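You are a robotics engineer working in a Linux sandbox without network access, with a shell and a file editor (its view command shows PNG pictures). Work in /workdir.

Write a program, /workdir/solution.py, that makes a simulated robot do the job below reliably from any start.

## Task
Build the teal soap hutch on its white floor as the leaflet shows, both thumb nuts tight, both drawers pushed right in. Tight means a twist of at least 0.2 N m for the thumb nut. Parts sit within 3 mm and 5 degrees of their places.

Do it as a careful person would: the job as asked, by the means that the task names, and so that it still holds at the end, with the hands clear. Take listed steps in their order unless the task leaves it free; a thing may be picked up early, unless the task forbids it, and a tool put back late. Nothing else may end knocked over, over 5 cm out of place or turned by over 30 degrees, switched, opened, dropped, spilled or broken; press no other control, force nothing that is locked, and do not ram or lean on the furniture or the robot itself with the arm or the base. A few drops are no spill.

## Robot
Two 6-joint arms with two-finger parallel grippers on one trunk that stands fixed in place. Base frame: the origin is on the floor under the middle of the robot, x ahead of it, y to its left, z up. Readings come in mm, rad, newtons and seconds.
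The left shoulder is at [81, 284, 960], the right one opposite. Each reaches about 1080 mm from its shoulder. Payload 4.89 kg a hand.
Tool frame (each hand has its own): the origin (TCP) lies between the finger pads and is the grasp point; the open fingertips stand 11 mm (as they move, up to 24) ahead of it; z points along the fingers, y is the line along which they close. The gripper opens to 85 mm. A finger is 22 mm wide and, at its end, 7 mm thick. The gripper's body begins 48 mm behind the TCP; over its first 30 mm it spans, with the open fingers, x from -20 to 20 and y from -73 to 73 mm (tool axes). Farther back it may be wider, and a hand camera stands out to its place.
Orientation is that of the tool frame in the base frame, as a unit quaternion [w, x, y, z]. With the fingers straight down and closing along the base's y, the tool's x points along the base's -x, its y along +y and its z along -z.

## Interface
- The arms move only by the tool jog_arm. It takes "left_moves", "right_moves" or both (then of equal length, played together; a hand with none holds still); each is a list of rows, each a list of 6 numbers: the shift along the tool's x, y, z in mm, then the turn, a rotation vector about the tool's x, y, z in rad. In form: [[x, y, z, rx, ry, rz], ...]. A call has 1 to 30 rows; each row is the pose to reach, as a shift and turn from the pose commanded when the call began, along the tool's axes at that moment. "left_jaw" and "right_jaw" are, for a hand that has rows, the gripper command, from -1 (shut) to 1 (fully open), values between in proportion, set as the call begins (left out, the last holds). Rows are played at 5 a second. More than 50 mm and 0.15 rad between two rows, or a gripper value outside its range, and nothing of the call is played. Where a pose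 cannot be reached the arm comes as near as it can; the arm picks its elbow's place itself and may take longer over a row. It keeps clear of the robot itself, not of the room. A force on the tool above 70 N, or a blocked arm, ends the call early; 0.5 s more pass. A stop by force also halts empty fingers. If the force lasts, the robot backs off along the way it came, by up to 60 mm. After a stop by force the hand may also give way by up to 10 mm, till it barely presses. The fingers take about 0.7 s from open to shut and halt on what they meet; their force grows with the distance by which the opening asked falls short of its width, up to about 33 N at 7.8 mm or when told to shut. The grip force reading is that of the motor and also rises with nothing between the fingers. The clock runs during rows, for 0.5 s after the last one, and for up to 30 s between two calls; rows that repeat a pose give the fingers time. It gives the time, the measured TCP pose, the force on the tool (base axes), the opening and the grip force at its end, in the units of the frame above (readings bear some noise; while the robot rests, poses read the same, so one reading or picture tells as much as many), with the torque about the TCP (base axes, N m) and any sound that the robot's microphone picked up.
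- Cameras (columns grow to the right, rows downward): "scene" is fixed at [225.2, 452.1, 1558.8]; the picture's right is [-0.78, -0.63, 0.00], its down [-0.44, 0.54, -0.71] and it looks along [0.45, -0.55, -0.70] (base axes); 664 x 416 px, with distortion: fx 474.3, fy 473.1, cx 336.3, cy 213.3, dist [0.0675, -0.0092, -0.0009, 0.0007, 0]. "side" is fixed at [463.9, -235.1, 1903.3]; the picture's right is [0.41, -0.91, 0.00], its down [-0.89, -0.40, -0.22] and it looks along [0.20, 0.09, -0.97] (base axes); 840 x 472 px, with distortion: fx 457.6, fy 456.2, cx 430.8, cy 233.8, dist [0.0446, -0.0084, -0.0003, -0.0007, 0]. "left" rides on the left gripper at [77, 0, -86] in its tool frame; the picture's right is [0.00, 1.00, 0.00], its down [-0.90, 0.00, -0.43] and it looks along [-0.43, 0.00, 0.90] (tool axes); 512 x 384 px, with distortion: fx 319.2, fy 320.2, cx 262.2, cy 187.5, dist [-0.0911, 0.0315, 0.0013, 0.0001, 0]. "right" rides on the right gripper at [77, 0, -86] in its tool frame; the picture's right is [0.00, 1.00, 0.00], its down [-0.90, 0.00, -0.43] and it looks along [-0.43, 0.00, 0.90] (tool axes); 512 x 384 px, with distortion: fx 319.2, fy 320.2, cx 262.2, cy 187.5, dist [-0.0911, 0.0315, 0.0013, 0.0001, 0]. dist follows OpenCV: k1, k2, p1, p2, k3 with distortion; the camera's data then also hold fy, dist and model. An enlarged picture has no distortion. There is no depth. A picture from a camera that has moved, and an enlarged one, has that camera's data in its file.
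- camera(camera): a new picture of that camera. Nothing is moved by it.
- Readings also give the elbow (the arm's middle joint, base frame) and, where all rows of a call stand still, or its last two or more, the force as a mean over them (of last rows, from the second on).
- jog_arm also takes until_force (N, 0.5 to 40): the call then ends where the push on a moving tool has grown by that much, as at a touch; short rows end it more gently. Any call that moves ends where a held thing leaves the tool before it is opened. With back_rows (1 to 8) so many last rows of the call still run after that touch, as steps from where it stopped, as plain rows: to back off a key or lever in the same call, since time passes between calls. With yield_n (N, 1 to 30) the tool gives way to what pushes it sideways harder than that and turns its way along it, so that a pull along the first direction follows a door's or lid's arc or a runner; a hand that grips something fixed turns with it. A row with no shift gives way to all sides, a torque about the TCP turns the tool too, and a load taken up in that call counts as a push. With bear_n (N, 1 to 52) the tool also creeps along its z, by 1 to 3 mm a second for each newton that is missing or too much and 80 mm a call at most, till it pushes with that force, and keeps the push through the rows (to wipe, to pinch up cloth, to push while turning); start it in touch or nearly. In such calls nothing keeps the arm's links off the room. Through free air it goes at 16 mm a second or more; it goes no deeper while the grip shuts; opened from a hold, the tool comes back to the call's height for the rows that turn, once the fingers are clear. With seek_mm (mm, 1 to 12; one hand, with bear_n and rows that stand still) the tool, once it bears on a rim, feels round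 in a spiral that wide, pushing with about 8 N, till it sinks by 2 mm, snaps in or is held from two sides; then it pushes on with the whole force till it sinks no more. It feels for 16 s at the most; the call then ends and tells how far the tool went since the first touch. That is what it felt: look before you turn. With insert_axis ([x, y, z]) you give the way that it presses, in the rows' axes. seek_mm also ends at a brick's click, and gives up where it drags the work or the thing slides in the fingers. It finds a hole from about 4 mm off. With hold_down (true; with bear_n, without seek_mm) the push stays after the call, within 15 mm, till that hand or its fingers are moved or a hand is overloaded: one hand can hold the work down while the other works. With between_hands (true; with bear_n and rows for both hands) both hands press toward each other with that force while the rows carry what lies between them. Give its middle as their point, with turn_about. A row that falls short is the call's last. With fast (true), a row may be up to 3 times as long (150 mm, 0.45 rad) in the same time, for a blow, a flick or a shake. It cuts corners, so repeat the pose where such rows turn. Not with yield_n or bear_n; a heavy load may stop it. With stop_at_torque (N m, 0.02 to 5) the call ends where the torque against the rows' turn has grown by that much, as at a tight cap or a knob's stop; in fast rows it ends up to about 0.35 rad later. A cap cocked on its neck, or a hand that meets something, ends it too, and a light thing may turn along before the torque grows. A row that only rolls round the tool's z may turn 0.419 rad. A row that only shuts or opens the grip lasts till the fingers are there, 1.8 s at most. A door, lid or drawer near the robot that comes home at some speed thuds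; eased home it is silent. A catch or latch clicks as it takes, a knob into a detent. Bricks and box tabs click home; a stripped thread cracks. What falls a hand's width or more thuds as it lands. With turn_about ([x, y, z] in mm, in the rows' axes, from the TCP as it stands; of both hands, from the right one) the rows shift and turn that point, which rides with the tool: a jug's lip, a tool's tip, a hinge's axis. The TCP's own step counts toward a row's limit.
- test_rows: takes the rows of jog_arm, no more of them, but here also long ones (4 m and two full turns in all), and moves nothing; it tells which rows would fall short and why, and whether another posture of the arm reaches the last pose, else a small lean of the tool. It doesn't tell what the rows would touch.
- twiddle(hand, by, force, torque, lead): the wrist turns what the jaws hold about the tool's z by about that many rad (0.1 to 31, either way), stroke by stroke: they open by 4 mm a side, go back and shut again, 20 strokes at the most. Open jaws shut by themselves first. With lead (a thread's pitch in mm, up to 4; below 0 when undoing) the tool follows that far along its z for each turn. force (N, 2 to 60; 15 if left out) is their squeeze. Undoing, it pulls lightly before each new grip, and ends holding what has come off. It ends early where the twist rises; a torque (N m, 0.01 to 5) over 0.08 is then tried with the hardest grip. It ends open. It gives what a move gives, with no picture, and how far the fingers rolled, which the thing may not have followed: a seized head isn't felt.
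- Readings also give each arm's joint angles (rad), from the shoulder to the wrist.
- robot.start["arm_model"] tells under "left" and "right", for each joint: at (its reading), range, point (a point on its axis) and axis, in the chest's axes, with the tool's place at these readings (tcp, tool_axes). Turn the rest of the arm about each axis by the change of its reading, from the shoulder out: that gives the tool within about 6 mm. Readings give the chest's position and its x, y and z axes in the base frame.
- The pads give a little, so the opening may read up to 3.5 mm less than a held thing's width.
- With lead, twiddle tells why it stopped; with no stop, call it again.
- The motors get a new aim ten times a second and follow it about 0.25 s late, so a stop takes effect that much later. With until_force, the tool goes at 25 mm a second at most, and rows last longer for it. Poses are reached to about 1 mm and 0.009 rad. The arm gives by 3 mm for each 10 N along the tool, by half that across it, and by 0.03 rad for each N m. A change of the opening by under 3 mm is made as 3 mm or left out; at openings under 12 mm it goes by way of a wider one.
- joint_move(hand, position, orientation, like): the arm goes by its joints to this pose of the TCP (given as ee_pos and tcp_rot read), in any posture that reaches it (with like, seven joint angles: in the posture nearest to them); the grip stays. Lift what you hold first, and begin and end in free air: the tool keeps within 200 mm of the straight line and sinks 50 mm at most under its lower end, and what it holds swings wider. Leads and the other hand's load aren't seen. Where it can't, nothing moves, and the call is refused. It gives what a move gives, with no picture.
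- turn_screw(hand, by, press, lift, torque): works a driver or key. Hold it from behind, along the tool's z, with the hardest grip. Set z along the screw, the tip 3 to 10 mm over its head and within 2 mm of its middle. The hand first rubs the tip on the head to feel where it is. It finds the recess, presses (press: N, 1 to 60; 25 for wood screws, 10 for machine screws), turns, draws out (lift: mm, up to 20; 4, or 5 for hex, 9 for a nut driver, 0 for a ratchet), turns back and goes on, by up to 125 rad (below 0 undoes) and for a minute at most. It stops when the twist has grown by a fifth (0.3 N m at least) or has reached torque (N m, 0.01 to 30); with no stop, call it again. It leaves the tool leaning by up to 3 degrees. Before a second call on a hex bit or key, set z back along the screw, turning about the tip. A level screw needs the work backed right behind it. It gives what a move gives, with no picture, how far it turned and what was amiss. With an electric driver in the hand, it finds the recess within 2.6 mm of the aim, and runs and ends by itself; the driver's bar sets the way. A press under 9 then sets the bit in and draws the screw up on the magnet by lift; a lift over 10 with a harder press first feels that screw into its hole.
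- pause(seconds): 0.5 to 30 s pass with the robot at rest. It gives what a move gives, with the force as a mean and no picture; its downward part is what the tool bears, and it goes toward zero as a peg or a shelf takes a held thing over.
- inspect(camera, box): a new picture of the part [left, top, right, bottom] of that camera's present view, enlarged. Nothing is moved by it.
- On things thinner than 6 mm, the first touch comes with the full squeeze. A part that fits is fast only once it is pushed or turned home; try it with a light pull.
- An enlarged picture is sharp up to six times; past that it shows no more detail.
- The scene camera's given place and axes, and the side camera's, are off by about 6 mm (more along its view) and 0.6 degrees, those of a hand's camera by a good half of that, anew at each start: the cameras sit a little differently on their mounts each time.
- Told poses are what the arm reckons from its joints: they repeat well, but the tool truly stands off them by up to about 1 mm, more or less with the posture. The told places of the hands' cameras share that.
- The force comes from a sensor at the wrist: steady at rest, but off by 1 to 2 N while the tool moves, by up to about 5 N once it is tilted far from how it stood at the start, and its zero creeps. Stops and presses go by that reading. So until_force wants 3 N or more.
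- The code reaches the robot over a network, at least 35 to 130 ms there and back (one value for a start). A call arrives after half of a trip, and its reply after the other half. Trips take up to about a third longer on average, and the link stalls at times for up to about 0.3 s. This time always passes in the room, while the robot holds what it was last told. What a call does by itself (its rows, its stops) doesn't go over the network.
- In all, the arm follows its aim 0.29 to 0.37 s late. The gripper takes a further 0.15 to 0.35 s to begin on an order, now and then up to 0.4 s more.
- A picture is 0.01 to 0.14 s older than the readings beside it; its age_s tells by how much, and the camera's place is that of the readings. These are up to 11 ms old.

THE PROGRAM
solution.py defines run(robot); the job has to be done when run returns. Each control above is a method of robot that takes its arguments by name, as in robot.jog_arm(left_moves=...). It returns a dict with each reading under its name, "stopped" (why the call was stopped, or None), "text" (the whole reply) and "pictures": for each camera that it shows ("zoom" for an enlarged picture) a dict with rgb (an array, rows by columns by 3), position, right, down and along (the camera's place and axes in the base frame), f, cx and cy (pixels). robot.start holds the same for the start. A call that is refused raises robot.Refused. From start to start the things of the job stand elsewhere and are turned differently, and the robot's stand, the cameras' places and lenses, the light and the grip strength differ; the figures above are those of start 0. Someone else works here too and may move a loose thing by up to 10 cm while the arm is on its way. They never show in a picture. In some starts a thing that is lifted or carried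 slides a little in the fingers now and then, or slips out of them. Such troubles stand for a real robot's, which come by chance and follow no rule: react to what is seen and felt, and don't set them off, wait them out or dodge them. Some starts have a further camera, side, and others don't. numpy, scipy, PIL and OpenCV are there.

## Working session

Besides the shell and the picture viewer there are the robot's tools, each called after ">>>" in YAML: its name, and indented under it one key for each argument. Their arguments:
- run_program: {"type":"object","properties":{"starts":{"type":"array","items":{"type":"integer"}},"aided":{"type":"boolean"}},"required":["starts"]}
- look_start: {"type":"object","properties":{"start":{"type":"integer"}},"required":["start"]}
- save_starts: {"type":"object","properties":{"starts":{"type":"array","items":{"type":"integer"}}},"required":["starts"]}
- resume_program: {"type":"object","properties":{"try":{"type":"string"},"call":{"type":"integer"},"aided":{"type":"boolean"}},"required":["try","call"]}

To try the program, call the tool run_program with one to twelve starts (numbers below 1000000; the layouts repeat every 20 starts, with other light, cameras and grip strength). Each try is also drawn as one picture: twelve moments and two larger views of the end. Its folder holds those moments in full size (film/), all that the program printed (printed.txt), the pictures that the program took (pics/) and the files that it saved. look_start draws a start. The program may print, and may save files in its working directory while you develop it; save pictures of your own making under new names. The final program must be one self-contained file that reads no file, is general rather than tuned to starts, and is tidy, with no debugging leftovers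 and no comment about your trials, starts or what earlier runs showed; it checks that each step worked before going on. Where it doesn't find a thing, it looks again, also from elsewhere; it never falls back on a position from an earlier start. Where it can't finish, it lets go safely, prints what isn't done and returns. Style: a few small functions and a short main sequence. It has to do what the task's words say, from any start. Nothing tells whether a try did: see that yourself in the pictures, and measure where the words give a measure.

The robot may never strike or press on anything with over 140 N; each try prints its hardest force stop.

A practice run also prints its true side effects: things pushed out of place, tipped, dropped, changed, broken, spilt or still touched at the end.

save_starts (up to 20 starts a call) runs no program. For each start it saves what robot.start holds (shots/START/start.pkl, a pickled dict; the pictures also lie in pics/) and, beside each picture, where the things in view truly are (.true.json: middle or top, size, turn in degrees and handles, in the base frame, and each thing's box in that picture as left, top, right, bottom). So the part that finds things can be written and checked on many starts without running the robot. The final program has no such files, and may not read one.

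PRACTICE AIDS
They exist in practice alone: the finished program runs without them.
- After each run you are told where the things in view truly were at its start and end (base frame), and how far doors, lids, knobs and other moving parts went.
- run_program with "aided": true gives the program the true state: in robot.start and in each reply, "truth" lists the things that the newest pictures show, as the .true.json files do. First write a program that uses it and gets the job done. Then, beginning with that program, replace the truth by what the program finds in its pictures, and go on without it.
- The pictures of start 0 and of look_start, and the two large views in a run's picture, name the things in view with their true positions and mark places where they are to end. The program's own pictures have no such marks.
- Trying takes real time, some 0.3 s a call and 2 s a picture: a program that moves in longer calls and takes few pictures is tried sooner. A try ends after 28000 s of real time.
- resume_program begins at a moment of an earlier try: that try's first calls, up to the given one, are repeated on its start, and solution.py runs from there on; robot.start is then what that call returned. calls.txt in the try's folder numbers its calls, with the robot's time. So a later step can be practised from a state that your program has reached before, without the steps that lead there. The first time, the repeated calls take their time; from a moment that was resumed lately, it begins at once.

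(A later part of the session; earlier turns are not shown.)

```bash
cd /workdir; cat src/c_arm.py src/d_plan.py
```

```text
# ---------------------------------------------------------------- the arms

UPPER_ARM, FOREARM, WRIST_OFFSET, WRIST_LINK, WRIST_TO_TCP = 425, 392, 134, 100, 242
WIDE = 85.0


@functools.lru_cache
def gripper(opening):
    return Thing("gripper", hand_shape(opening))


class Arm:
    """One arm with its gripper and camera.

    Its posture is told by six numbers: the bearing, radius and height of the wrist, seen from
    the shoulder, and the pitch, lean and roll of the tool.
    """

    def __init__(self, cell, name, side):
        self.cell, self.name, self.side = cell, name, side
        self.shoulder = shift(*cell.reading["chest position"]) @ shift(60, 420 * side)
        self.lens = Picture(cell.reading["pictures"][name], SAME)
        self.camera, self.mount = inv(self.pose) @ self.lens.pose, SAME
        self.aim, self.load, self.grip = self.pose, None, None
        self.rest = shift(430, 470 * side, BENCH + 420) @ fingers_down(0, 10)

    def read(self, what):
        return np.array(self.cell.reading[f"{self.name}_{what}"], float)

    @property
    def pose(self):
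        pose = shift(*self.read("ee_pos"))
        pose[:3, :3] = Rotation.from_quat(np.roll(self.read("tcp_rot"), -1)).as_matrix()
        return pose

    @property
    def opening(self):
        return float(self.read("opening").clip(0, WIDE))

    @property
    def other(self):
        return next(arm for arm in self.cell.arms if arm is not self)

    def posture(self, pose):
        x, y, z = placed(inv(self.shoulder) @ pose, -WRIST_TO_TCP * Z)
        radius = np.sqrt(max(x * x + y * y - WRIST_OFFSET ** 2, 1))
        bearing = np.degrees(np.arctan2(y, x) + self.side * np.arctan2(WRIST_OFFSET, radius))
        axes = turn(Z, -bearing) @ pose @ turn(Y, 180)
        angles = np.arctan2(axes[0, 2], axes[2, 2]), np.arcsin(-axes[1, 2].clip(-1, 1)), np.arctan2(axes[1, 0], axes[1, 1])
        return np.r_[bearing, radius - WRIST_LINK * np.cos(angles[0]), z + WRIST_LINK * np.sin(angles[0]), np.degrees(angles)]

    def chain(self, posture):
        """The tool's pose in a posture, and balls (centre and radius) that fill out the arm."""
        bearing, radius, height, pitch, lean, roll = posture
        plane, across = self.shoulder @ turn(Z, bearing), -self.side * WRIST_OFFSET
        link = plane @ shift(radius, across, height) @ turn(Y, pitch)
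        hand = link @ shift(WRIST_LINK) @ turn(X, lean) @ turn(Z, roll) @ turn(Y, 180) @ shift(z=WRIST_TO_TCP)
        span = np.hypot(radius, height)
        rise = np.arctan2(height, radius) + np.arccos(min((span ** 2 + UPPER_ARM ** 2 - FOREARM ** 2) / (2 * span * UPPER_ARM), 1))
        elbow, wrist = UPPER_ARM * np.array([np.cos(rise), 0, np.sin(rise)]), np.array([radius, 0, height])
        centres = np.vstack([placed(plane, np.linspace(0.4 * elbow, elbow, 5) + across * Y), placed(plane, np.linspace(elbow, wrist, 8)),
                             placed(plane, np.linspace(wrist - 0.15 * across * Y, wrist + 0.7 * across * Y, 4)),
                             placed(link, np.outer((-20, 25, 70), X)),
                             placed(hand, np.outer((-265, -220, -175, -130), Z))])
        return hand, np.c_[centres, np.repeat([50, 62, 50], [12, 5, 7])]

    def spare(self, pose):
        """About how many mm the arm has to spare in this pose; below 0 it is out of reach."""
        bearing, radius, height, pitch, lean, roll = self.posture(pose)
        return min(UPPER_ARM + FOREARM - np.hypot(radius, height), radius - 220, placed(pose, -WRIST_TO_TCP * Z)[0] - 200,
                   6 * (173.5 - abs(roll)), 6 * (72 - abs(lean)), 6 * (70 - abs(pitch + 20)), 6 * (80 - abs(bearing)))

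    def balls(self, pose):
        hand = [(0, 0, -10, 45), (0, 35, -70, 45), (0, -35, -70, 45), (70, 0, -98, 35)]
        return np.vstack([self.chain(self.posture(pose))[1], [(*placed(pose, ball[:3]), ball[3]) for ball in hand]])

    def gaps(self, pose, opening, things, load=None, balls=None):
        """The room that the arm and its load, at this pose, leave to the bench, to things and to balls."""
        dots = [placed(pose, gripper(round(opening)).dots)]
        dots += [load.at(pose @ inv(self.grip)).points()] if load else []
        body = np.vstack([np.insert(np.vstack(dots), 3, 0, axis=1), self.chain(self.posture(pose))[1]])
        low, high = body[:, :3] - body[:, 3:], body[:, :3] + body[:, 3:]
        gaps = [low[:, 2].min() - BENCH]
        for thing in things:
            corners = placed(thing.pose, thing.corners)
            close = body[((low < corners.max(0) + 50) & (high > corners.min(0) - 50)).all(1)]
            gaps.append((thing.distance(close[:, :3]) - close[:, 3]).min() if len(close) else np.inf)
        if balls is not None:
            gaps.append((cdist(body[:, :3], balls[:, :3]) - body[:, 3:] - balls[:, 3]).min() - 65)
        return np.array(gaps)

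    def call(self, control, **options):
        reading = self.cell.reading
        try:
            reading.update(getattr(self.cell.robot, control)(**options))
        except self.cell.robot.Refused as refusal:
            raise Trouble(f"the {self.name} arm refused: {refusal}")
        for arm in self.cell.arms:
            if arm.load and arm.opening < 2:
                part, arm.load, self.aim = arm.load, None, self.pose
                raise Trouble(f"the {part.name} slipped out of the fingers")
            if arm.load:
                arm.load.pose = arm.pose @ inv(arm.grip)
        return reading["stopped"] or ("out of reach" if "out of reach" in reading["text"] else None)

    def play(self, poses, opening=None, **options):
        """Moves the tool through the poses, one a row; gives why it was stopped, if it was."""
        if opening is not None:
            options[f"{self.name}_jaw"] = float(np.clip(2 * opening / WIDE - 1, -1, 1))
        for k in range(0, len(poses), 30):
            rows = [step_between(self.aim, pose).tolist() for pose in poses[k:k + 30]]
            stopped = self.call("jog_arm", **{f"{self.name}_moves": rows}, **options)
            self.aim = self.pose if stopped or "bear_n" in options else self.aim @ twist(rows[-1])
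            if stopped:
                return stopped
        return None

    def slide(self, goal, stride=25.0, **options):
        """Moves the tool in a straight line, by stride a row."""
        step = step_between(self.aim, goal)
        count = int(max(np.linalg.norm(step[:3]), np.linalg.norm(step[3:]) * 300) / stride) + 1
        return self.play([self.aim @ twist(step * k / count) for k in range(1, count + 1)], **options)

    def sync(self):
        """In free air the tool stands near its aim; this keeps the aim as reckoned from drifting."""
        self.aim = self.aim @ twist(0.3 * step_between(self.aim, self.pose))

    def jaws(self, opening):
        self.play([self.aim] * 3, opening)

    def route(self, goal):
        """Rows that lead to the goal, over and in front of what is in the way, or None. Loads stay over the bench if they can."""
        ends = np.array([self.posture(self.aim), self.posture(goal)])
        things, balls = self.cell.obstacles(self.load), self.other.balls(self.other.pose)
        needed = np.minimum(self.gaps(self.aim, self.opening, things, self.load, balls) - 0.5, 2)
        best, least = None, np.inf
        for up, back in sorted(itertools.product((0, 50, 110, 180, 260), (0, 90, 190)), key=sum):
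            cost = (up + back) / 300
            if cost >= least:
                break
            vias = ends + [0, -back, up, 0, 0, 0]
            vias[:, 1] = np.minimum(vias[:, 1], np.sqrt(np.maximum((UPPER_ARM + FOREARM - 12) ** 2 - vias[:, 2] ** 2, 0)))
            poses = self.rows_through([ends[0], *vias, ends[1]] if cost else ends)
            for pose in poses[:-1]:
                gaps = self.gaps(pose, self.opening, things, self.load, balls)
                cost += np.exp(1.5 - gaps / (11 if self.load else 7)).sum() if (gaps > needed).all() else np.inf
                cost += max(self.cell.span[0][0] + 40 - pose[0, 3], 0) / 60 if self.load else 0
                if cost >= least:
                    break
            else:
                best, least = poses, cost
        return best

    def rows_through(self, postures):
        poses = []
        for a, b in zip(postures, postures[1:]):
            marks = [self.chain(posture)[0] for posture in np.linspace(a, b, 9)]
            longest = max(max(np.array(apart(*pair)) / (36, 6.5)) for pair in zip(marks, marks[1:]))
            poses += [self.chain(posture)[0] for posture in np.linspace(a, b, int(8 * longest) + 2)[1:]]
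        return poses

    def travel(self, goal, opening=None):
        """Takes the tool through free air to the goal; the other arm makes room if it has to."""
        poses = self.route(goal)
        stopped = self.play(poses + [goal], opening) if poses else "no free way"
        if stopped in ("no free way", "out of reach") and not self.other.load and self.other.park():
            return self.travel(goal, opening)
        if not stopped and apart(self.pose, goal)[0] > 4:
            self.aim = self.pose
            stopped = self.slide(goal, 5)
        if stopped:
            raise Blocked(f"the {self.name} arm did not get there: {stopped}")
        self.sync()

    def park(self):
        """Takes the arm out of the way; tells whether it had to move."""
        if apart(self.pose, self.rest)[0] < 20 or not self.route(self.rest):
            return False
        self.travel(self.rest, WIDE)
        return True

    def snap(self, points=None, detail=1.0):
        """A picture by this hand's camera, enlarged to show the points; at detail 1, a mm fills about 4 pixels at most."""
        low, high = np.zeros(2), self.lens.size
        if points is not None:
            self.lens.pose = self.pose @ self.camera
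            pixels, depth = self.lens.project(points)
            pixels = pixels.clip(0, high)
            half = np.maximum(np.ptp(pixels, axis=0) / 2 + 10, high * np.clip(42 / detail / depth.mean(), 1 / 12, 1))
            middle = (pixels.min(0) + pixels.max(0)) / 2
            low, high = np.maximum(middle - half, 0), np.minimum(middle + half, high)
        reply = self.cell.robot.inspect(camera=self.name, box=[int(v) for v in (*low, *high)])
        picture = Picture(reply["pictures"]["zoom"], self.mount)
        picture.hands = [gripper(round(arm.opening)).at(arm.pose) for arm in self.cell.arms]
        return picture

    def eye_pose(self, target, yaw, pitch, distance):
        """The tool's pose from which the camera sees the target a little off the fingers."""
        sight = self.camera @ turn(X, 5)
        pose = fingers_down(yaw, pitch - np.degrees(np.arccos(sight[2, 2])))
        return shift(*(target - placed(pose @ sight, distance * Z))) @ pose

    def watch(self, points, way, distance=420.0, keep_off=()):
        """Takes the camera to where it has a free view of the points, from about the given way."""
        target, options = points.mean(0), []
        balls = np.vstack([self.other.balls(pose) for pose in (self.other.pose, *keep_off)])
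        for yaw, pitch, far in itertools.product(range(-135, 136, 15), (15, 30, 42, 54, 66), (1, 1.3, 1.7, 2.2)):
            pose = self.eye_pose(target, yaw, pitch, far * distance)
            if self.spare(pose) > 25:
                eye = (pose @ self.camera)[:3, 3]
                rays = np.linspace(points, eye, 20)[2:]
                hidden = (cdist(rays.reshape(-1, 3), balls[:, :3]) < balls[:, 3]).any(1).reshape(len(rays), -1)
                for thing in self.cell.things:
                    hidden |= (thing.distance(rays.reshape(-1, 3)) < 0).reshape(hidden.shape)
                cost = 1 - unit(target - eye) @ unit(way) + 0.3 * far + hidden.any(0).mean()
                options.append((cost + apart(self.pose, pose)[0] / 4000, len(options), pose))
        for _, _, pose in sorted(options):
            if self.gaps(pose, WIDE, self.cell.obstacles(), balls=balls).min() > 25 and self.route(pose):
                with contextlib.suppress(Blocked):
                    return self.travel(pose, WIDE)
        raise Trouble(f"the {self.name} camera finds no view")


class Cell:
    """The robot, the things that it has seen, and fences round what else it must keep clear of."""

    def __init__(self, robot):
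        self.robot, self.reading = robot, dict(robot.start)
        self.arms = [Arm(self, "left", 1), Arm(self, "right", -1)]
        self.floor = Thing("floor", floor_shape())
        self.things, self.hutch, self.fences, self.span = [], [self.floor], [], (AREA_LOW, AREA_LOW + CELL * AREA_CELLS)
        self.unseen = [Thing("unseen", [box("bench", (550, 1200), both(2000), (0, 200))], shift(z=BENCH))]
        self.shots, self.first_shots = {arm: [] for arm in self.arms}, {}

    def others(self, but):
        return [thing for thing in self.things if thing is not but]

    def obstacles(self, but=None):
        return self.others(but) + self.fences + self.unseen


# ---------------------------------------------------------------- choosing a hand and a grip

STAND_OFF = 70.0
SEATED = 4.0  # how far off its place a seated part may seem to be, at its worst point
EASY = 40.0  # the cost up to which a plan is good enough to count on
SLACK = 4.0  # by how much the margins may shrink once the part is in the hand
READY = shift(-15, 0, 28)  # leaves room for a part that has slid down in the fingers
Plan = collections.namedtuple("Plan", "cost arm grip take goal way")


def wider(grip):
    return min(grip.width + grip.play, WIDE)


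def offset(part, pose):
    """How far the part lies from a pose, at its worst point."""
    return min(np.linalg.norm(part.points() - part.at(pose @ alike).points(), axis=1).max() for alike in part.alike)


def strain(arm, poses, near, opening, things, slack=0.0):
    """What it costs to go through poses at the edge of the reach, and through near close to things."""
    spare = np.array([arm.spare(pose) for pose in poses])
    if spare.min() < 4 - slack:
        return np.inf
    gaps = np.concatenate([arm.gaps(pose, opening, things) for pose in near])
    if gaps.min() < 0.5 - slack:
        return np.inf
    return np.exp(2 - spare / 14).sum() + np.exp(0.5 - gaps / 4).sum() - 6 * min(gaps.min() - 0.5, 0)


def way_out(part):
    """The moves that lift a part clear; a tall one that has fallen is first stood up on its foot."""
    up = part.pose[:3, 2]
    angle = np.degrees(np.arccos(min(up[2], 1))) * part.tall
    turns = [turn_at(part.pose[:3, 3], unit(np.cross(up, Z)), angle * k) for k in np.linspace(0, 1, round(angle / 10) + 1)]
    return turns[1:] + [shift(z=45 if part.tall else 30) @ turns[-1]]


def best_take(cell, arm, part, grip):
    """The least strain of taking the part, the fingertips as level as can be, and the turn of the part to do it with."""
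    options = [(np.inf, None)]
    takes = [alike @ grip.skew for alike in part.alike]
    slants = np.abs([(part.pose @ take @ grip.pose)[2, 1] for take in takes])
    for take in itertools.compress(takes, slants < slants.min() + 0.13):
        pose = part.pose @ take @ grip.pose
        if pose[2, 2] < 0:
            near = [pose, pose @ shift(z=-30), pose @ shift(z=-STAND_OFF)]
            lifted = [move @ pose for move in way_out(part.at(part.pose @ take))]
            slack = SLACK / 2 * (grip.cost >= RARE)
            options.append((strain(arm, near + lifted, near + lifted[:-1], wider(grip), cell.obstacles(), slack), take))
    return min(options, key=lambda option: option[0])


def best_way(cell, arm, part, grip, goal, turns, slack=0.0):
    """The easiest way to the goal, in the base frame, for a part in this grip and turned by one of the turns."""
    options = []
    for alike, way in itertools.product(turns, goal.ways(grip)):
        held, after = ([goal.pose @ pose @ alike for pose in poses] for poses in (way.held, way.after))
        helper, near = [goal.pose @ pose for pose in way.helper], [pose @ grip.pose for pose in held + after]
        near.append(near[-1] @ shift(z=-40))
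        cost = way.cost + strain(arm, near + [READY @ near[0]], near, wider(grip), cell.obstacles(part), slack)
        cost += 40 * any(arm.other.spare(pose) < 4 for pose in helper)
        options.append(Way(cost, held, way.finish, after, helper, alike))
    return min(options, key=lambda way: way.cost)


def choose(cell, part, goal, most=np.inf, grips=None):
    """The easiest plan to take a part from where it lies to the goal, or None."""
    best = Plan(most, None, None, None, None, None)
    for grip, arm in itertools.product(sorted(grips or part.grips, key=lambda grip: grip.cost), cell.arms):
        cost, take = best_take(cell, arm, part, grip) if grip.cost < best.cost else (np.inf, None)
        if grip.cost + cost < best.cost:
            way = best_way(cell, arm, part, grip, goal, [alike for alike in part.alike if alike[2, 2] > 0])
            best = min(best, Plan(grip.cost + cost + way.cost, arm, grip, take, goal, way), key=lambda plan: plan.cost)
    return best if best.arm else None


@contextlib.contextmanager
def imagined(poses):
    """Thinks of things as lying elsewhere for a while."""
    real = {thing: thing.pose for thing in poses}
    for thing, pose in poses.items():
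        thing.pose = pose
    yield
    for thing, pose in real.items():
        thing.pose = pose


def spots(cell, part, rest):
    """Free places for a part to rest, on the bench or the hutch's floor, those near it and square to the hutch first."""
    step, margin = (30, 35) if part.small else (10, 7)
    options = []
    for x, y in itertools.product(*(np.arange(low, high, step) for low, high in zip(*cell.span))):
        for angle, level in itertools.product((0, 15, -15, 45, -45, 90, -90, 180), (BENCH, cell.floor.pose[2, 3] + FLOOR_TOP)):
            pose = shift(x, y, level) @ turn(Z, angle) @ rest
            far, turned = np.hypot(x - part.pose[0, 3] + 35, y - part.pose[1, 3]), apart(part.pose, pose)[1]
            options.append((far + (abs(angle) + turned) / 2, len(options), pose))
    for _, _, pose in sorted(options):
        points = placed(pose, part.dots)
        if (cell.span[0] < points[:, :2]).all() and (points[:, :2] < cell.span[1]).all():
            feet = points[points[:, 2] < points[:, 2].min() + 0.5]
            borne = np.minimum(feet[:, 2] - BENCH, cell.floor.distance(feet)).max() < 1
            if borne and all(clearances(cell, part, shift(z=up) @ pose).min() > up - 1 for up in (0, margin)):
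                yield pose


def carried(cell, part, grips, spot):
    return choose(cell, part, Goal(spot, (), from_above(15)), grips=grips)


def dragged(cell, part, grips, spot):
    way = [part.pose @ twist(share * step_between(part.pose, spot)) for share in np.linspace(0.2, 1, 9)]
    if apart(part.pose, spot)[1] < 25 and min(clearances(cell, part, shift(z=2) @ pose).min() for pose in way) > 1:
        return choose(cell, part, Goal(spot, (), lambda grip: [Way(0, [SAME], drag)]), grips=grips)
    return None


def detour(cell, part, built=()):
    """A plan to move the part to a place from which it can be built in, once these others are, or else righted."""
    up = part.pose[2, 2]
    for moved_to, grips in ((carried, part.grips), (dragged, part.pads)):
        grips = [grip for grip in grips if any(best_take(cell, arm, part, grip)[0] < np.inf for arm in cell.arms)]
        for rest in part.rests if grips else []:
            for spot in itertools.islice(spots(cell, part, rest), 40):
                plan = moved_to(cell, part, grips, spot)
                with imagined({part: spot, **{other: other.home.pose for other in built}}):
                    if plan and (rest[2, 2] > up + 0.5 or choose(cell, part, part.home, EASY)):
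                        return plan
    raise Failure(f"no hand gets at the {part.name}")


def way_home(cell, part):
    """The next plan that gets the part nearer to its place, or None once it is there."""
    if offset(part, part.home.pose) < SEATED:
        return None
    return choose(cell, part, part.home) or detour(cell, part)


def way_aside(cell, part, built):
    """A plan to move a part that these others would bar the way to, once they are built in, or else None."""
    with imagined({other: other.home.pose for other in built}):
        free = choose(cell, part, part.home, EASY)
    return None if free else detour(cell, part, built)


def way_back(cell, plan, part, origin):
    """A plan to put a held part back where it was taken from."""
    goal = Goal(origin, (), from_above(45 if part.tall else 25))
    return plan._replace(goal=goal, way=best_way(cell, plan.arm, part, plan.grip._replace(pose=plan.arm.grip), goal, [SAME], SLACK))
```

```bash
cd /workdir; cat src/e_find.py src/b2_search.py
```

```text
# ---------------------------------------------------------------- finding the parts

LYING = np.array([4, 4, 0.3, 1e-4, 1e-4, 0.04])
LEVELS = (0, 8, 17, FLOOR_TOP + 69, FLOOR_TOP + CHEEK_HEIGHT + 15)  # of the bench and of the parts that things can fall on
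SEEN = 0.4  # the likeness from which a thing counts as found
STILL_THERE = 0.28  # that which will do where it is expected
SURE = 0.6  # and that at which a search ends at once
OVERVIEWS = [(613, 12, ((330, -260), (30, -560))), (720, -4, ((430, -130), (170, -430))), (520, 20, ((230, -330), (-70, -630)))]


def overview(cell, number):
    """Takes pictures of the whole bench, from one of a few sets of places."""
    x, tilt, pairs = OVERVIEWS[number]
    for places in pairs:
        for arm, y in sorted(zip(cell.arms, places), key=lambda pair: -abs(pair[1])):
            arm.travel(shift(x, y, BENCH + 420) @ fingers_down(0, tilt), WIDE)
        for arm in cell.arms:
            picture = arm.snap()
            cell.shots[arm].append(picture)
            if cell.first_shots.setdefault((arm, places), picture) is not picture:
                picture.compare(cell.first_shots[arm, places])


def look_round(cell, thing, enlarged=False, arm=None):
    """Pictures of a thing and what stands round it, from several sides, by the nearer arm if none is named."""
    arm, pictures = arm or min(cell.arms, key=lambda arm: abs(arm.shoulder[1, 3] - thing.pose[1, 3])), []
    arm.other.park()
    for yaw, pitch, distance in ((0, 25, 260), (70, 50, 340), (0, 55, 420), (-70, 50, 340)):
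        arm.watch(placed(thing.pose, thing.corners), fingers_down(yaw, pitch)[:3, 2], distance)
        pictures.append(arm.snap(surroundings(thing, [thing.pose]), thing.detail) if enlarged else arm.snap())
    return pictures


def surroundings(thing, poses):
    """Points that a picture has to hold to show a thing in these poses with what is next to it."""
    rim = thing.corners + 15 * np.sign(thing.corners - thing.corners.mean(0))
    return np.vstack([placed(pose, rim) for pose in poses])


def clearances(cell, thing, pose):
    """How far the thing's points, in this pose, would be from the bench and all other things; below 0 they are inside."""
    points = placed(pose, np.vstack([thing.dots, thing.boxes.mean(1)]))
    return np.min([points[:, 2] - BENCH, *(other.distance(points) for other in cell.others(thing) + cell.fences)], axis=0)


def plausible(cell, thing, poses, count):
    """The first of these poses at which the thing would be near the others and rest on something."""
    low, high = cell.span[0] - (45, 120), cell.span[1] + (0, 120)
    poses = (pose for pose in poses if (low < pose[:2, 3]).all() and (pose[:2, 3] < high).all())
    return list(itertools.islice((pose for pose in poses if -5 < clearances(cell, thing, pose).min() < 7), count))


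def best_first(options):
    return sorted(options, key=lambda option: -option[0])


def find(cell, thing, lies):
    """Finds a thing in the pictures so far, or else in further ones from elsewhere."""
    for number in (1, 2, None):
        survey = Survey(sum(cell.shots.values(), []), cell.things)
        options = best_first(likeness(survey.pictures, thing.at(pose), cell.things, LYING, wobble=(1.5, 0.004))
                             for pose in plausible(cell, thing, survey.guesses(thing, lies), 5))
        if options and options[0][0] > SEEN:
            thing.pose = options[0][1]
            return cell.things.append(thing)
        if number:
            overview(cell, number)
    raise Failure(f"the {thing.name} was not found")


def find_rack(cell, rack, lies, slots):
    """Finds a rack by its looks together with those of the parts in its slots."""
    loaded = Thing(rack.name, rack.solids + [solid for part, slot in slots.items() for solid in moved(slot, part.solids)])
    find(cell, loaded, lies)
    for thing, slot in {rack: SAME, **slots}.items():
        thing.pose = loaded.pose @ slot
    cell.things[-1:] = rack, *slots


def calibrate(cell, arm):
    """Finds how the camera sits on its hand, and with that more exactly where the things are."""
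    spreads = {thing: LYING / 3 for thing in cell.things}
    arm.mount = arm.mount @ fit(cell.shots[arm], [], spreads, wobble=(0.3, 0.0007), mount=(3, 0.006))[1]


def deal_out(parts):
    """Parts that are alike keep their order from right to left."""
    poses = sorted((part.pose for part in parts), key=lambda pose: pose[1, 3])
    for part, pose in zip(sorted(parts, key=lambda part: part.home.pose[1, 3]), poses):
        part.pose = pose


def find_all(cell, parts):
    """Finds the floor and all parts, the large ones first."""
    dowels, (right, left, back, board, bar, top), nuts, drawers = parts[:4], parts[4:10], parts[10:12], parts[12:]
    overview(cell, 0)
    find(cell, cell.floor, flat())
    cell.fences = [Thing("leaflet", [box("white", (200, 400), both(1400), (0, 280))], cell.floor.pose)]
    for arm in cell.arms:
        calibrate(cell, arm)
    for part in (top, board, *drawers):
        find(cell, part, part.lies)
    find_rack(cell, Thing("comb", comb_shape()), flat(5), {right: SAME, left: shift(0, 70), back: shift(5, 135.5) @ turn(Z, 90)})
    cell.unseen = []
    for arm, middle in zip(cell.arms, (right, cell.floor)):
        cell.shots[arm] += look_round(cell, middle, arm=arm)
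        for _ in range(2):
            calibrate(cell, arm)
    for part in nuts:
        find(cell, part, part.lies)
    find_rack(cell, Thing("rests", rests_shape()), flat(29, 3, 180), {bar: SAME})
    find_rack(cell, Thing("dowel strip", strip_shape()), flat(5, span=180), {part: shift(0, y) for part, y in zip(dowels, PEGS)})
    for alike in (dowels, nuts, drawers):
        deal_out(alike)
    settle(cell, parts)


def settle(cell, parts):
    points = np.vstack([thing.points()[:, :2] for thing in cell.things])
    cell.span = points.min(0) - 15, points.max(0)
    for part in parts:
        part.home = part.home._replace(pose=cell.floor.pose @ part.home.pose)


# ---------------------------------------------------------------- finding a part again

def refit(cell, pictures, part, pose, wobble):
    """Fits a part that may lie aslant. An upright pose is a little likelier, one in the air or inside things much less so."""
    spread = np.repeat([5, max(0.07, 8 / part.size)], 3)
    for scale in (1, 0.4):
        score, pose = likeness(pictures, part.at(pose), cell.others(part), spread * scale, wobble=wobble)
    pose = max((pose @ alike for alike in part.alike), key=lambda pose: round(pose[2, 2], 1))
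    gaps, sunk = clearances(cell, part, pose), BENCH - placed(pose, part.dots)[:, 2].min()
    amiss = max(gaps.min() - 6, -gaps.min() - 2 - part.sinks * pose[2, 2] ** 2, sunk - 1, 0)
    twin = any(other.name == part.name and offset(other, pose) < part.size / 2 for other in cell.others(part))
    return (score + 0.03 * pose[2, 2] - 0.05 * amiss) * (not twin and (gaps < 1.5).mean() < 0.8), pose


def suspects(cell, part, hunches):
    """Poses at which a lost part may lie, each with how well it fits there; the best come first."""
    survey = Survey(sum(cell.shots.values(), []), cell.others(part))
    falls = [shift(z=BENCH + level) @ fall for level in LEVELS for fall in part.falls]
    poses = plausible(cell, part, survey.guesses(part, part.lies), 3)
    poses += plausible(cell, part, survey.guesses(part, falls), 10) if falls else []
    if part.small or not falls:
        bounds = (*cell.span[0] - 50, BENCH), (*cell.span[1] + 50, BENCH + 250)
        anyhow = tumbled(survey.pictures, part, cell.others(part) + cell.fences, bounds)
        poses += plausible(cell, part, anyhow, 6) if part.small else anyhow[:12]
    options = [refit(cell, survey.pictures, part, pose, (1.5, 0.004)) for pose in hunches + poses]
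    return best_first((score * (1 if k < len(hunches) else 0.4 + 0.6 * fresh_share(survey.pictures, part.at(pose))), pose)
                      for k, (score, pose) in enumerate(options))


def close_look(cell, part):
    """Fits a suspect from close by; a small part is tried in each way that it can lie."""
    pictures, middle = look_round(cell, part, True), part.corners.mean(0)
    poses = [shift(*placed(part.pose, middle) - placed(fall, middle)) @ fall for fall in part.falls if part.small]
    return best_first(refit(cell, pictures, part, pose, (0.7, 0.001)) for pose in [part.pose, *poses])[0]


def search(cell, part, origin):
    """Finds a part that has been moved or has fallen since it lay at origin."""
    cell.shots, last, found = {arm: [] for arm in cell.arms}, part.pose, [(0, part.pose)]
    for number in range(len(OVERVIEWS)):
        overview(cell, number)
        if number == 1:
            cell.shots[None] = look_round(cell, part.at(shift(*last[:2, 3], BENCH)))
        for score, part.pose in suspects(cell, part, [origin, last, part.home.pose])[:2]:
            if score > STILL_THERE and found[0][0] < SURE:
                found = best_first([*found, close_look(cell, part)])
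        score, part.pose = found[0]
        if score > SURE - 0.07 * number:
            return
    raise Failure(f"the {part.name} was not found again")

# ---------------------------------------------------------------- searching the bench

CELL = 4.0
AREA_LOW, AREA_CELLS = np.array([440.0, -1020.0]), np.array([200, 430])


class Survey:
    """The colour slopes that several pictures agree on, in level planes over the bench.

    What the known things hide is left out, and so are their own edges and what has not changed.
    """

    def __init__(self, pictures, known):
        self.pictures, self.planes, self.sources = pictures, {}, []
        for picture in pictures:
            near, look, _ = render(picture, known)
            near[(look != np.roll(look, 1, 0)) | (look != np.roll(look, 1, 1))] = 1
            near[cv2.dilate(np.uint8(picture.fresh), np.ones((13, 13))) == 0] = 1
            lab = cv2.GaussianBlur(picture.lab, (0, 0), picture.f / 330) * np.float32([0.5, 1, 1])
            self.sources.append(np.dstack([lab, cv2.dilate(near, np.ones((3, 3)))]))

    def plane(self, height):
        level = round(height / 5)
        if level not in self.planes:
            xs, ys = np.meshgrid(*(AREA_LOW[k] + CELL * np.arange(AREA_CELLS[k]) for k in (0, 1)), indexing="ij")
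            total, count = 0, 0
            for picture, source in zip(self.pictures, self.sources):
                pixels, depth = picture.project(np.dstack([xs, ys, np.full_like(xs, 5 * level)]))
                view = cv2.remap(source, pixels.astype(np.float32), None, cv2.INTER_LINEAR, borderValue=(0, 0, 0, 1))
                seen = cv2.erode(np.uint8(view[..., 3] * np.maximum(depth - 8, 10) < 1), np.ones((3, 3)))
                slope = np.dstack(np.gradient(view[..., :3], axis=(0, 1))).transpose(2, 0, 1)
                total, count = total + seen * slope / (np.linalg.norm(slope, axis=0) + 3), count + seen
            self.planes[level] = np.float32(total / (count + 1.0))
        return self.planes[level]

    def match(self, thing, pose):
        """For every cell of the bench, how well the thing would fit there, lying as in pose."""
        eye = shift(-300, 0, pose[2, 3] + 470) @ turn(Y, 147) @ turn(Z, -90)
        model = Picture(dict(f=400, cx=160, cy=160, rgb=np.zeros((320, 320, 3)), position=eye[:3, 3],
                             right=eye[:3, 0], down=eye[:3, 1], along=eye[:3, 2]), SAME)
        ghost = thing.at(pose)
        points, _, across, step, _ = outline(model, ghost, render(model, [ghost]))
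        way = unit(leverage(model, points, across, SAME)[:, :2])
        weights = np.float32(way[:, :, None] * unit(step * [0.5, 1, 1])[:, None]).reshape(-1, 6)
        chosen = np.flatnonzero(step.any(1))
        chosen, inner = chosen[::len(chosen) // 90 + 1], AREA_CELLS - 90
        score = np.zeros(inner, np.float32)
        for k in chosen:
            i, j = np.round(points[k, :2] / CELL).astype(int).clip(-45, 45) + 45
            score += np.einsum("c,cij->ij", weights[k], self.plane(points[k, 2])[:, i:i + inner[0], j:j + inner[1]])
        return score / max(len(chosen), 1)

    def guesses(self, thing, lies):
        """The likeliest poses of a thing, out of all places and the given ways to lie."""
        lies, scores = np.array(lies), np.array([self.match(thing, lie) for lie in lies])
        for _ in range(400):
            k, i, j = np.unravel_index(scores.argmax(), scores.shape)
            yield shift(*(AREA_LOW + CELL * (np.array([i, j]) + 45))) @ lies[k]
            alike = (np.abs(lies - lies[k]) < [0.55, 0.55, 0.55, 12]).all((1, 2))
            scores[alike, max(i - 5, 0):i + 6, max(j - 5, 0):j + 7] = -1


def stain(picture, thing, known):
    """Gives, for points, how much the picture speaks for the thing being there: a large one shows by those
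    of its colours that nothing known accounts for, a small one by a small change."""
    near, _, expected = render(picture, known)
    if thing.small:
        spot, around = (cv2.GaussianBlur(np.float32(picture.fresh), (0, 0), blur) for blur in (1.5, 10))
        twins = render(picture, [other for other in known if other.name == thing.name])[0]
        votes = (spot - 2 * around).clip(0) * (cv2.dilate(twins, np.ones((13, 13))) == 0)
    else:
        colours = np.array([LAB[colour] for colour in {face[2] for face in thing.faces} & {"white", "teal"}])
        shown, expected = (hue(lab.reshape(-1, 3)).reshape(near.shape) for lab in (picture.lab, expected))
        mine = np.isin(shown, hue(colours)) & (picture.lab[..., 0] > 18)
        votes = cv2.GaussianBlur(np.where(mine, shown != expected, -1).astype(np.float32), (0, 0), 2)
    votes[[0, -1]] = votes[:, [0, -1]] = 0

    def vote(points):
        pixels, depth = picture.project(points)
        u, v = np.moveaxis(pixels.clip(0, picture.size - 1).astype(int), -1, 0)
        return np.where(points[..., 2] < BENCH - 4, -2, votes[v, u] * (near[v, u] * (depth - 10) < 1)).mean(-1)
    return vote


def tumbled(pictures, thing, known, bounds):
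    """The poses, turned anyhow, that the pictures speak for the most."""
    random, middle, size = np.random.default_rng(0), thing.dots.mean(0), np.ptp(thing.dots, axis=0)
    dots = (random.choice(thing.dots, 150) - middle) * np.sqrt(random.uniform(0.3, 1.1, (150, 1)))
    votes = {picture: stain(picture, thing, known) for picture in pictures}

    def cover(places, axes):
        points = dots @ axes.swapaxes(-1, -2) + places[..., None, :]
        sights = (np.einsum("...i,...ij->...j", unit(places - picture.pose[:3, 3]), axes) for picture in pictures)
        return sum(vote(points) * (np.abs(sight) @ (1 / size)) for vote, sight in zip(votes.values(), sights))

    places = random.uniform(*bounds, (30000, 3))
    axes = Rotation.random(len(places), random).as_matrix()
    keep = np.argsort(-cover(places, axes))[:300]
    places, axes = places[keep], axes[keep]
    for scale in np.geomspace(1, 0.04, 25):
        steps = random.normal(size=(len(places), 30, 6)) * scale * (np.arange(30) > 0)[:, None]
        places = places[:, None] + 40 * steps[..., :3]
        axes = Rotation.from_rotvec(0.6 * steps[..., 3:].reshape(-1, 3)).as_matrix().reshape(-1, 30, 3, 3) @ axes[:, None]
        covers = cover(places, axes)
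        keep = np.argsort(-covers.max(1))[:round(300 if thing.small else 60 + 240 * scale)]
        places, axes = (tried[keep, covers[keep].argmax(1)] for tried in (places, axes))
    poses = []
    for place, rotation in zip(places, Rotation.from_matrix(axes).as_rotvec()):
        pose = twist(np.r_[place, rotation]) @ shift(*-middle)
        if all(offset(thing.at(pose), other) > 20 + thing.size / 12 for other in poses[:20]):
            poses.append(pose)
    return poses
```

```bash
cd /workdir; cat src/zdev.py; cat build.py; cat tmp/chaos.py tmp/cA.py tmp/cB.py; cat tmp/cases.py
```

```text
# ================= dev harness
import pickle, base64, time, traceback, os
np.set_printoptions(precision=1, suppress=True, linewidth=200)
DEG = np.array([1, 1, 1, 57.3, 57.3, 57.3])
def fmt(v, n=1): return "[" + " ".join(f"{x:.{n}f}" for x in np.ravel(v)) + "]"
class Counted:
    def __init__(s, robot, n=0): s.robot, s.n, s.start, s.Refused, s.truth, s.last = robot, n, robot.start, robot.Refused, [], None
    def __getattr__(s, name):
        def f(**kw):
            s.n += 1; r = getattr(s.robot, name)(**kw); s.truth = r.get("truth", s.truth)
            if name == "inspect": s.last = r["pictures"]["zoom"]["rgb"]
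            return r
        return f
R = None; EVENTS = []; DUMP = True
_call = Arm.call
def call_logged(self, control, **o):
    try: st = _call(self, control, **o)
    except Trouble as e:
        print(f"  #{R.n} LOST {e} at {fmt(self.pose[:3, 3])} ", [l for l in self.cell.reading['text'].split("\n") if "heard" in l]); EVENTS.append(f"LOST#{R.n}"); raise
    rows = o.get(self.name + "_moves", [[0] * 6])
    ex = {k: (np.round(v, 2).tolist()) for k, v in o.items() if not k.endswith("_moves") and k != "hand"}
    extra = [l for l in self.cell.reading["text"].split("\n") if not any(l.startswith(w) for w in ("stopped", "t:", "left_", "right_", "chest", "truth", "left joints", "right joints"))]
    print(f"  #{R.n} t{self.cell.reading['t']:.0f} {self.name[0]} n{len(rows)} {fmt(np.array(rows[-1]) * DEG)} {ex or ''} -> {fmt(self.pose[:3, 3])} F{fmt(self.read('ft_force'))} T{fmt(self.read('ft_torque'), 2)} o{self.opening:.1f} g{float(self.read('gripper_force')):.0f} {(st or '')[:22] + (st or '')[28:75]} {' '.join(extra).replace('approached as far as the arm can', '')[:200]}")
    return st
Arm.call = call_logged
_snap = Arm.snap
def snap_logged(self, *a):
    p = _snap(self, *a); p.rgb, p.n = R.last, R.n
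    if DUMP: pickle.dump(dict(png=cv2.imencode(".jpg", p.rgb, [1, 97])[1], f=p.f, centre=p.centre, pose=p.pose, hands=[(a.opening, a.pose) for a in self.cell.arms], things=[(t.name, t.pose, t in self.cell.hutch) for t in self.cell.things], truth=R.truth), open(f"snap{R.n:04d}.pkl", "wb"))
    return p
Arm.snap = snap_logged
def overlay(p, things, scene, k=1):
    im = p.rgb[:, :, ::-1].copy(); r = render(p, things + [t for t in scene if t not in things])
    for t in things:
        pts, px, ac, st, ap = outline(p, t, r)
        if not len(pts): continue
        o, w = nearest_peaks(contrast(p, px, ac, st, 4), np.zeros(len(px)), 0.8)
        for q, ww in zip(px, w):
            u, v = np.round(q).astype(int); im[v, u] = (0, 255, 0) if ww > 0.2 else (0, 0, 255)
    return im[::-1, ::-1]
_fit = fit; FITS = {}
def fit(pictures, scene, spreads, anchors=(), *a, **kw):
    before = {t: t.pose for t in spreads}; pb = [p.pose for p in pictures]
    out = _fit(pictures, scene, spreads, anchors, *a, **kw)
    if len(pictures) <= 3:
        print(f"  fit#{R.n}", *[f"{t.name} {out[0][t]:.2f} moved{fmt(step_between(before[t], t.pose) * DEG)}" for t in spreads], "cams", *[fmt(np.array(apart(a, p.pose)), 2) for a, p in zip(pb, pictures)])
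        FITS[R.n] = max(FITS.get(R.n, 0), sum(out[0][t] for t in spreads))
        if spreads and FITS[R.n] == sum(out[0][t] for t in spreads): cv2.imwrite(f"fit{R.n:04d}.jpg", np.hstack([overlay(p, [*spreads, *anchors], scene) for p in pictures]), [1, 92])
    return out
_choose = choose
def choose(cell, part, *a, **k):
    t0 = time.time(); pl = _choose(cell, part, *a, **k)
    if len(a) < 2: print(f" plan {part.name}:", pl and f"{pl.arm.name} cost {pl.cost:.1f} pt {fmt(pl.grip.point, 0)} tilt {np.degrees(np.arccos(-pl.grip.pose[2, 2])):.0f} lean {np.degrees(np.arccos(min(1, pl.way.held[0][2, 2]))):.0f} {pl.way.finish.__name__}", f"{time.time() - t0:.1f}s")
    return pl
_best_first = best_first
def best_first(options):
    c = _best_first(options)
    print(" cands", *[f"{s:.2f}@{fmt(p[:3, 3], 0)}{np.degrees(np.arctan2(p[1, 0], p[0, 0])):.0f}/{np.degrees(np.arccos(min(1, p[2, 2]))):.0f}" for s, p in c[:4]])
    return c
_look_round = look_round; LOOKS = []
def look_round(*a, **k):
    LOOKS[:] = _look_round(*a, **k); return list(LOOKS)
_close_look = close_look
def close_look(cell, part):
    r, P = _close_look(cell, part)
    print(f"  close look#{R.n} {r:.2f}", fmt(placed(P, part.corners.mean(0))), fmt(P[:3, 2], 2)); cv2.imwrite(f"fit{R.n:04d}.jpg", np.hstack([overlay(p, [part.at(P)], cell.others(part)) for p in LOOKS]), [1, 92])
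    return r, P
def all_parts():
    return [*[dowel(h) for h in HOLES], cheek("right cheek", -1), cheek("left cheek", 1), panel(), shelf(), rod(), roof(), nut(-1), nut(1), drawer(1), drawer(-1)]
def save_state(cell, parts, k):
    st = dict(span=cell.span, n=R.n, k=k, poses=[p.pose for p in parts], floor=cell.floor.pose, racks={t.name: t.pose for t in cell.things}, fences=[(t.name, t.boxes, t.pose) for t in cell.fences],
              arms=[(a.mount, a.camera, a.lens.f, a.lens.centre) for a in cell.arms])
    open(f"state{k}.json", "w").write(__import__("json").dumps(base64.b64encode(pickle.dumps(st)).decode()))
def load_state(robot, st):
    blank = dict(f=320, cx=256, cy=192, rgb=np.zeros((384, 512, 3)), position=[0, 0, 0], right=X, down=Y, along=Z)
    robot.start = dict(robot.start, pictures=dict(left=blank, right=blank)); cell = Cell(robot); parts = all_parts()
    for a, v in zip(cell.arms, st["arms"]): a.mount, a.camera, a.lens.f, a.lens.centre = v
    for p, P in zip(parts, st["poses"]): p.pose = P
    cell.floor.pose = st["floor"]; cell.things = [cell.floor, *(Thing(n, f(), st["racks"][n]) for n, f in (("dowel strip", strip_shape), ("comb", comb_shape), ("rests", rests_shape))), *parts]; cell.hutch += parts[:st["k"]]
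    cell.fences = [Thing(n, [box("wood", *b.T) for b in bs], P) for n, bs, P in st["fences"]]
    cell.unseen = []; settle(cell, parts); cell.span = st.get("span", cell.span)
    return cell, parts
_follow = follow
def follow(arm, poses, finish):
    name = arm.load.name; r = _follow(arm, poses, finish)
    if not r: EVENTS.append(f"jam {name[:7]}#{R.n}")
    return r
_likeness = likeness
def likeness(pictures, *a, **k):
    r = _likeness(pictures, *a, **k)
    if len(pictures) <= 3: print(f"     like {r[0]:.2f}")
    return r
TN = {"dowel": "hutch dowel", "shelf": "divided shelf", "rod": "gallery rod", "roof": "hutch roof", "drawer": "token drawer", "floor": "hutch floor"}
def true_of(t, pose=None):
    c = placed(t.pose if pose is None else pose, [0, 0, 14.75] if t.name == "floor" else t.corners.mean(0)); L = [q for q in (R.truth or []) if q["name"] == TN.get(t.name, t.name)]
    q = min(L, key=lambda q: np.linalg.norm(c - q["centre"]), default=None)
    return (np.full(3, np.nan), None) if q is None else (c - q["centre"], q)
_measure = measure
def measure(cell, plan, part, *a, **k):
    r = _measure(cell, plan, part, *a, **k); e, q = true_of(part); m = [true_of(t)[0] for t in cell.hutch if t.name in plan.goal.mates]
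    m = [x for x in m if np.isfinite(x).all()]
    if q: print(f"  meas#{R.n} {part.name} {'held' if plan.arm.load else 'free'} err {fmt(e)} rel {fmt(e - np.mean(m, 0)) if m else ''} tilt {q['tilt']} yaw {q['yaw']} vs goal {fmt(step_between(plan.goal.pose, part.pose) * DEG)}")
    return r
_search = search
def search(cell, part, *a):
    EVENTS.append(f"search {part.name[:7]}#{R.n}")
    try: return _search(cell, part, *a)
    finally: print("  truth", [(q["centre"], q["yaw"], q["tilt"]) for q in R.truth or [] if q["name"] == TN.get(part.name, part.name)], "mine", fmt(placed(part.pose, part.corners.mean(0))))
def run(robot):
    global R
    st = pickle.loads(base64.b64decode(STATE)) if STATE else None
    R = Counted(robot, st["n"] if st else 0); summary = []; t0 = time.time()
    try:
        if st: cell, parts = load_state(R, st)
        else:
            cell = Cell(R); parts = all_parts(); find_all(cell, parts)
            print(f"floor {fmt(step_between(SAME, cell.floor.pose) * DEG)} mounts " + " ".join(fmt(step_between(SAME, a.mount) * DEG) for a in cell.arms))
            print("== -1 room"); handle(cell, parts[9], functools.partial(way_aside, built=parts[:9]))
        for k in range(st["k"] if st else 0, UPTO):
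            save_state(cell, parts, k); n0 = R.n; print(f"== {k} {parts[k].name} from call {R.n}")
            handle(cell, parts[k], way_home)
            summary.append(f"{k}#{n0}:{offset(parts[k], parts[k].home.pose):.1f}")
            parts[k].pose = parts[k].home.pose; cell.hutch.append(parts[k])
        save_state(cell, parts, UPTO)
        summary.append(f"end #{R.n}")
    except Exception as e:
        summary.append(f"FAILED #{R.n} " + "".join(traceback.format_exception(e)[-2:])[-260:])
    for arm in cell.arms: stand_clear(arm)
    print((" " * 60 + "\n") * 0 + " " * 60 * PAD + "\n" + " ".join(summary), "|", ", ".join(EVENTS), f"real {time.time() - t0:.0f}s")
#!/usr/bin/env python
# build.py final | dev [upto] [run_dir k] [extra.py]
import sys,glob,json,pickle,base64
fs=sorted([f for f in glob.glob('/workdir/src/*.py') if 'zdev' not in f],key=lambda f:f.replace('_','0'))
s=''.join(open(f).read() for f in fs)
if sys.argv[1]=='dev':
    a=[x for x in sys.argv[2:] if not x.endswith('.py')]; upto=int(a[0]) if a else 14; st=''
    if len(a)>1:
        st=json.load(open(glob.glob(f'/workdir/runs/{a[1]}/**/state{a[2]}.json',recursive=True)[0])); print('resume at call',pickle.loads(base64.b64decode(st))['n'])
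    s+=f'\nSTATE={st!r}\nUPTO={upto}\nPAD=45\n'+open('/workdir/src/zdev.py').read()
    for x in sys.argv[2:]:
        if x.endswith('.py'): s+='\n'+open(x).read()
compile(s,'solution.py','exec'); open('/workdir/solution.py','w').write(s); print(len(s.splitlines()),'lines')
# chaos: injected drops
DROPS = {}; rng = None
_travel = Arm.travel
def travel_drop(self, goal, opening=None):
    if self.load is not None and DROPS.get(self.load, 0) > 0 and apart(self.pose, goal)[0] > 100:
        DROPS[self.load] -= 1; poses = self.route(goal) or []
        k = int(len(poses) * rng.uniform(0.0, 0.85)); self.play(poses[:k + 1])
        print("  INJECT drop", self.load.name, "at", fmt(self.load.pose[:3, 3]))
        name = self.load.name; self.jaws(min(self.opening + 10, WIDE)); self.load = None; EVENTS.append(f'DROP#{R.n}'); raise Trouble(f'the {name} was dropped')
    return _travel(self, goal, opening)
Arm.travel = travel_drop
_way_home = way_home
def way_home(cell, part):
    pl = _way_home(cell, part)
    if pl: print(" PLAN", pl.arm.name, f"cost {pl.cost:.0f} w{pl.grip.width} play {pl.grip.play:.0f} skew {apart(SAME, pl.grip.skew)[1]:.0f} tilt {np.degrees(np.arccos(-pl.grip.pose[2, 2])):.0f}", "home" if pl.goal is part.home else fmt(pl.goal.pose[:3, 3]), pl.way.finish.__name__)
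    return pl
def run(robot):
    global R, rng
    R = Counted(robot, 0); summary = []; t0 = time.time()
    rng = np.random.default_rng(int(robot.start["pictures"]["left"]["rgb"].astype(np.int64).sum()))
    cell = Cell(R); parts = all_parts(); find_all(cell, parts)
    for k, what in SCRIPT:
        part = parts[k]; n0 = R.n; print(f"== {k} {part.name} from call {R.n}")
        try:
            if callable(what): r = what(cell, parts, part)
            else:
                DROPS[part] = what; handle(cell, part, way_home); r = f"{offset(part, part.home.pose):.1f}"
                part.pose = part.home.pose; cell.hutch.append(part)
            summary.append(f"{k}#{n0}:{r}")
        except Exception as e:
            summary.append(f"{k}#{n0}:FAILED#{R.n} " + "".join(traceback.format_exception(e)[-1:])[-70:].strip()); traceback.print_exc()
            for arm in cell.arms: stand_clear(arm)
            cell.things.remove(part)
            if k in (4, 5): break
    for arm in cell.arms: stand_clear(arm)
    print(" " * 60 * PAD + "\n" + " ".join(summary), "|", ", ".join(EVENTS), f"real {time.time() - t0:.0f}s")
def drag_test(cell, parts, part):
    for spot in spots(cell, part, SAME):
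        if 20 < apart(spot, part.pose)[0] and (pl := dragged(cell, part, part.pads, spot)):
            print(" DRAG", fmt(part.pose[:3, 3]), fmt(spot[:3, 3]), apart(spot, part.pose)); drag(cell, pl, part)
            pl.arm.slide(pl.arm.aim @ shift(z=-30)); ok = glance(cell, pl.arm, part)
            return f"drag {ok} {fmt(step_between(spot, part.pose) * DEG)}"
def room(cell, parts, part):
    handle(cell, part, functools.partial(way_aside, built=parts[:9])); return "room"
SCRIPT = [(4, 1), (5, 1)]
SCRIPT = [(9, room), (0, 0), (1, 0), (2, 0), (3, 0), (4, 0), (5, 0), (6, 0), (7, 1), (8, 1), (9, 0), (10, 1), (11, 1), (12, 1), (13, 1)]
import re,glob,pickle,sys
sys.path.insert(0,'/workdir/tmp')
from d2 import *
def case(run,k):
    """the cell just after the last search of step k, with the part where the program saw it"""
    T=open(f'/workdir/runs/{run}/printed.txt').read(); blk=[b for b in re.split(r'^== ',T,flags=re.M)[1:] if b.split()[0]==str(k)][-1]
    n=int(re.findall(r'close look#(\d+)',blk)[-1]); lay=int(run.split('start')[1])%20
    c,parts=nominal(lay); d=pickle.load(open(f'/workdir/runs/{run}/snap{n:04d}.pkl','rb')); pool=list(c.things); c.hutch=[c.floor]
    for name,P,h in d['things']:
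        t=min([t for t in pool if t.name==name],key=lambda t:np.linalg.norm(t.home.pose[:2,3]-P[:2,3]) if h and hasattr(t,'home') else (1000*(t is parts[k] and len([q for q in pool if q.name==name])>1 and False)+np.linalg.norm(t.pose[:2,3]-P[:2,3]))); pool.remove(t); t.pose=P
        if h and t is not c.floor: c.hutch.append(t)
    for t in pool: c.things.remove(t)
    m=re.findall(r'close look#\d+ \S+ \[(.*?)\] \[(.*?)\]',blk)[-1]; mid,up=(np.array(v.split(),float) for v in m)
    part=min([p for p in parts if p.name==parts[k].name and p in c.things and p not in c.hutch],key=lambda p:np.linalg.norm(placed(p.pose,p.corners.mean(0))-mid))
    cand=re.findall(r'cands \S+?@\[(.*?)\](-?\d+)/(\d+)',blk)[-1]; yaw=float(cand[1])
    up=unit(up); x=np.array([np.cos(np.radians(yaw)),np.sin(np.radians(yaw)),0]); 
    x=unit(x-up*(x@up)) if abs(up[2])<0.5 and part.size>50 else unit(np.r_[x[:2],-(x@up)/up[2]]) if abs(up[2])>0.2 else unit(np.cross(up,Z))
    P=np.eye(4); P[:3,:3]=np.c_[x,np.cross(up,x),up]; P[:3,3]=mid-P[:3,:3]@part.corners.mean(0)
    if part.name!='rod': part.pose=P
    return c,parts,part,n
CASES=[('028_start136',5),('029_start157',5),('029_start143',1),('029_start143',8),('029_start149',8),('029_start156',8),('029_start146',11),('029_start152',11),('029_start149',10),('029_start140',13),('029_start146',13),('029_start141',7)]
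if __name__=='__main__':
    import cv2
    ims=[]
    for run,k in CASES:
        c,parts,part,n=case(run,k); print(run,k,n,part.name,np.round(placed(part.pose,part.corners.mean(0))),np.round(part.pose[:3,:3].T,2).tolist(),round(clearances(c,part,part.pose).min(),1))
        im=cv2.imread(f'/workdir/runs/{run}/fit{n:04d}.jpg'); w=im.shape[1]//4; im=cv2.resize(im[:,:w],(400,300)); cv2.putText(im,f'{run[-3:]} {k}',(4,16),0,0.6,(0,255,255),2); ims.append(im)
    cv2.imwrite('/workdir/tmp/m1.png',np.vstack([np.hstack(ims[i:i+4]) for i in range(0,12,4)]))
```

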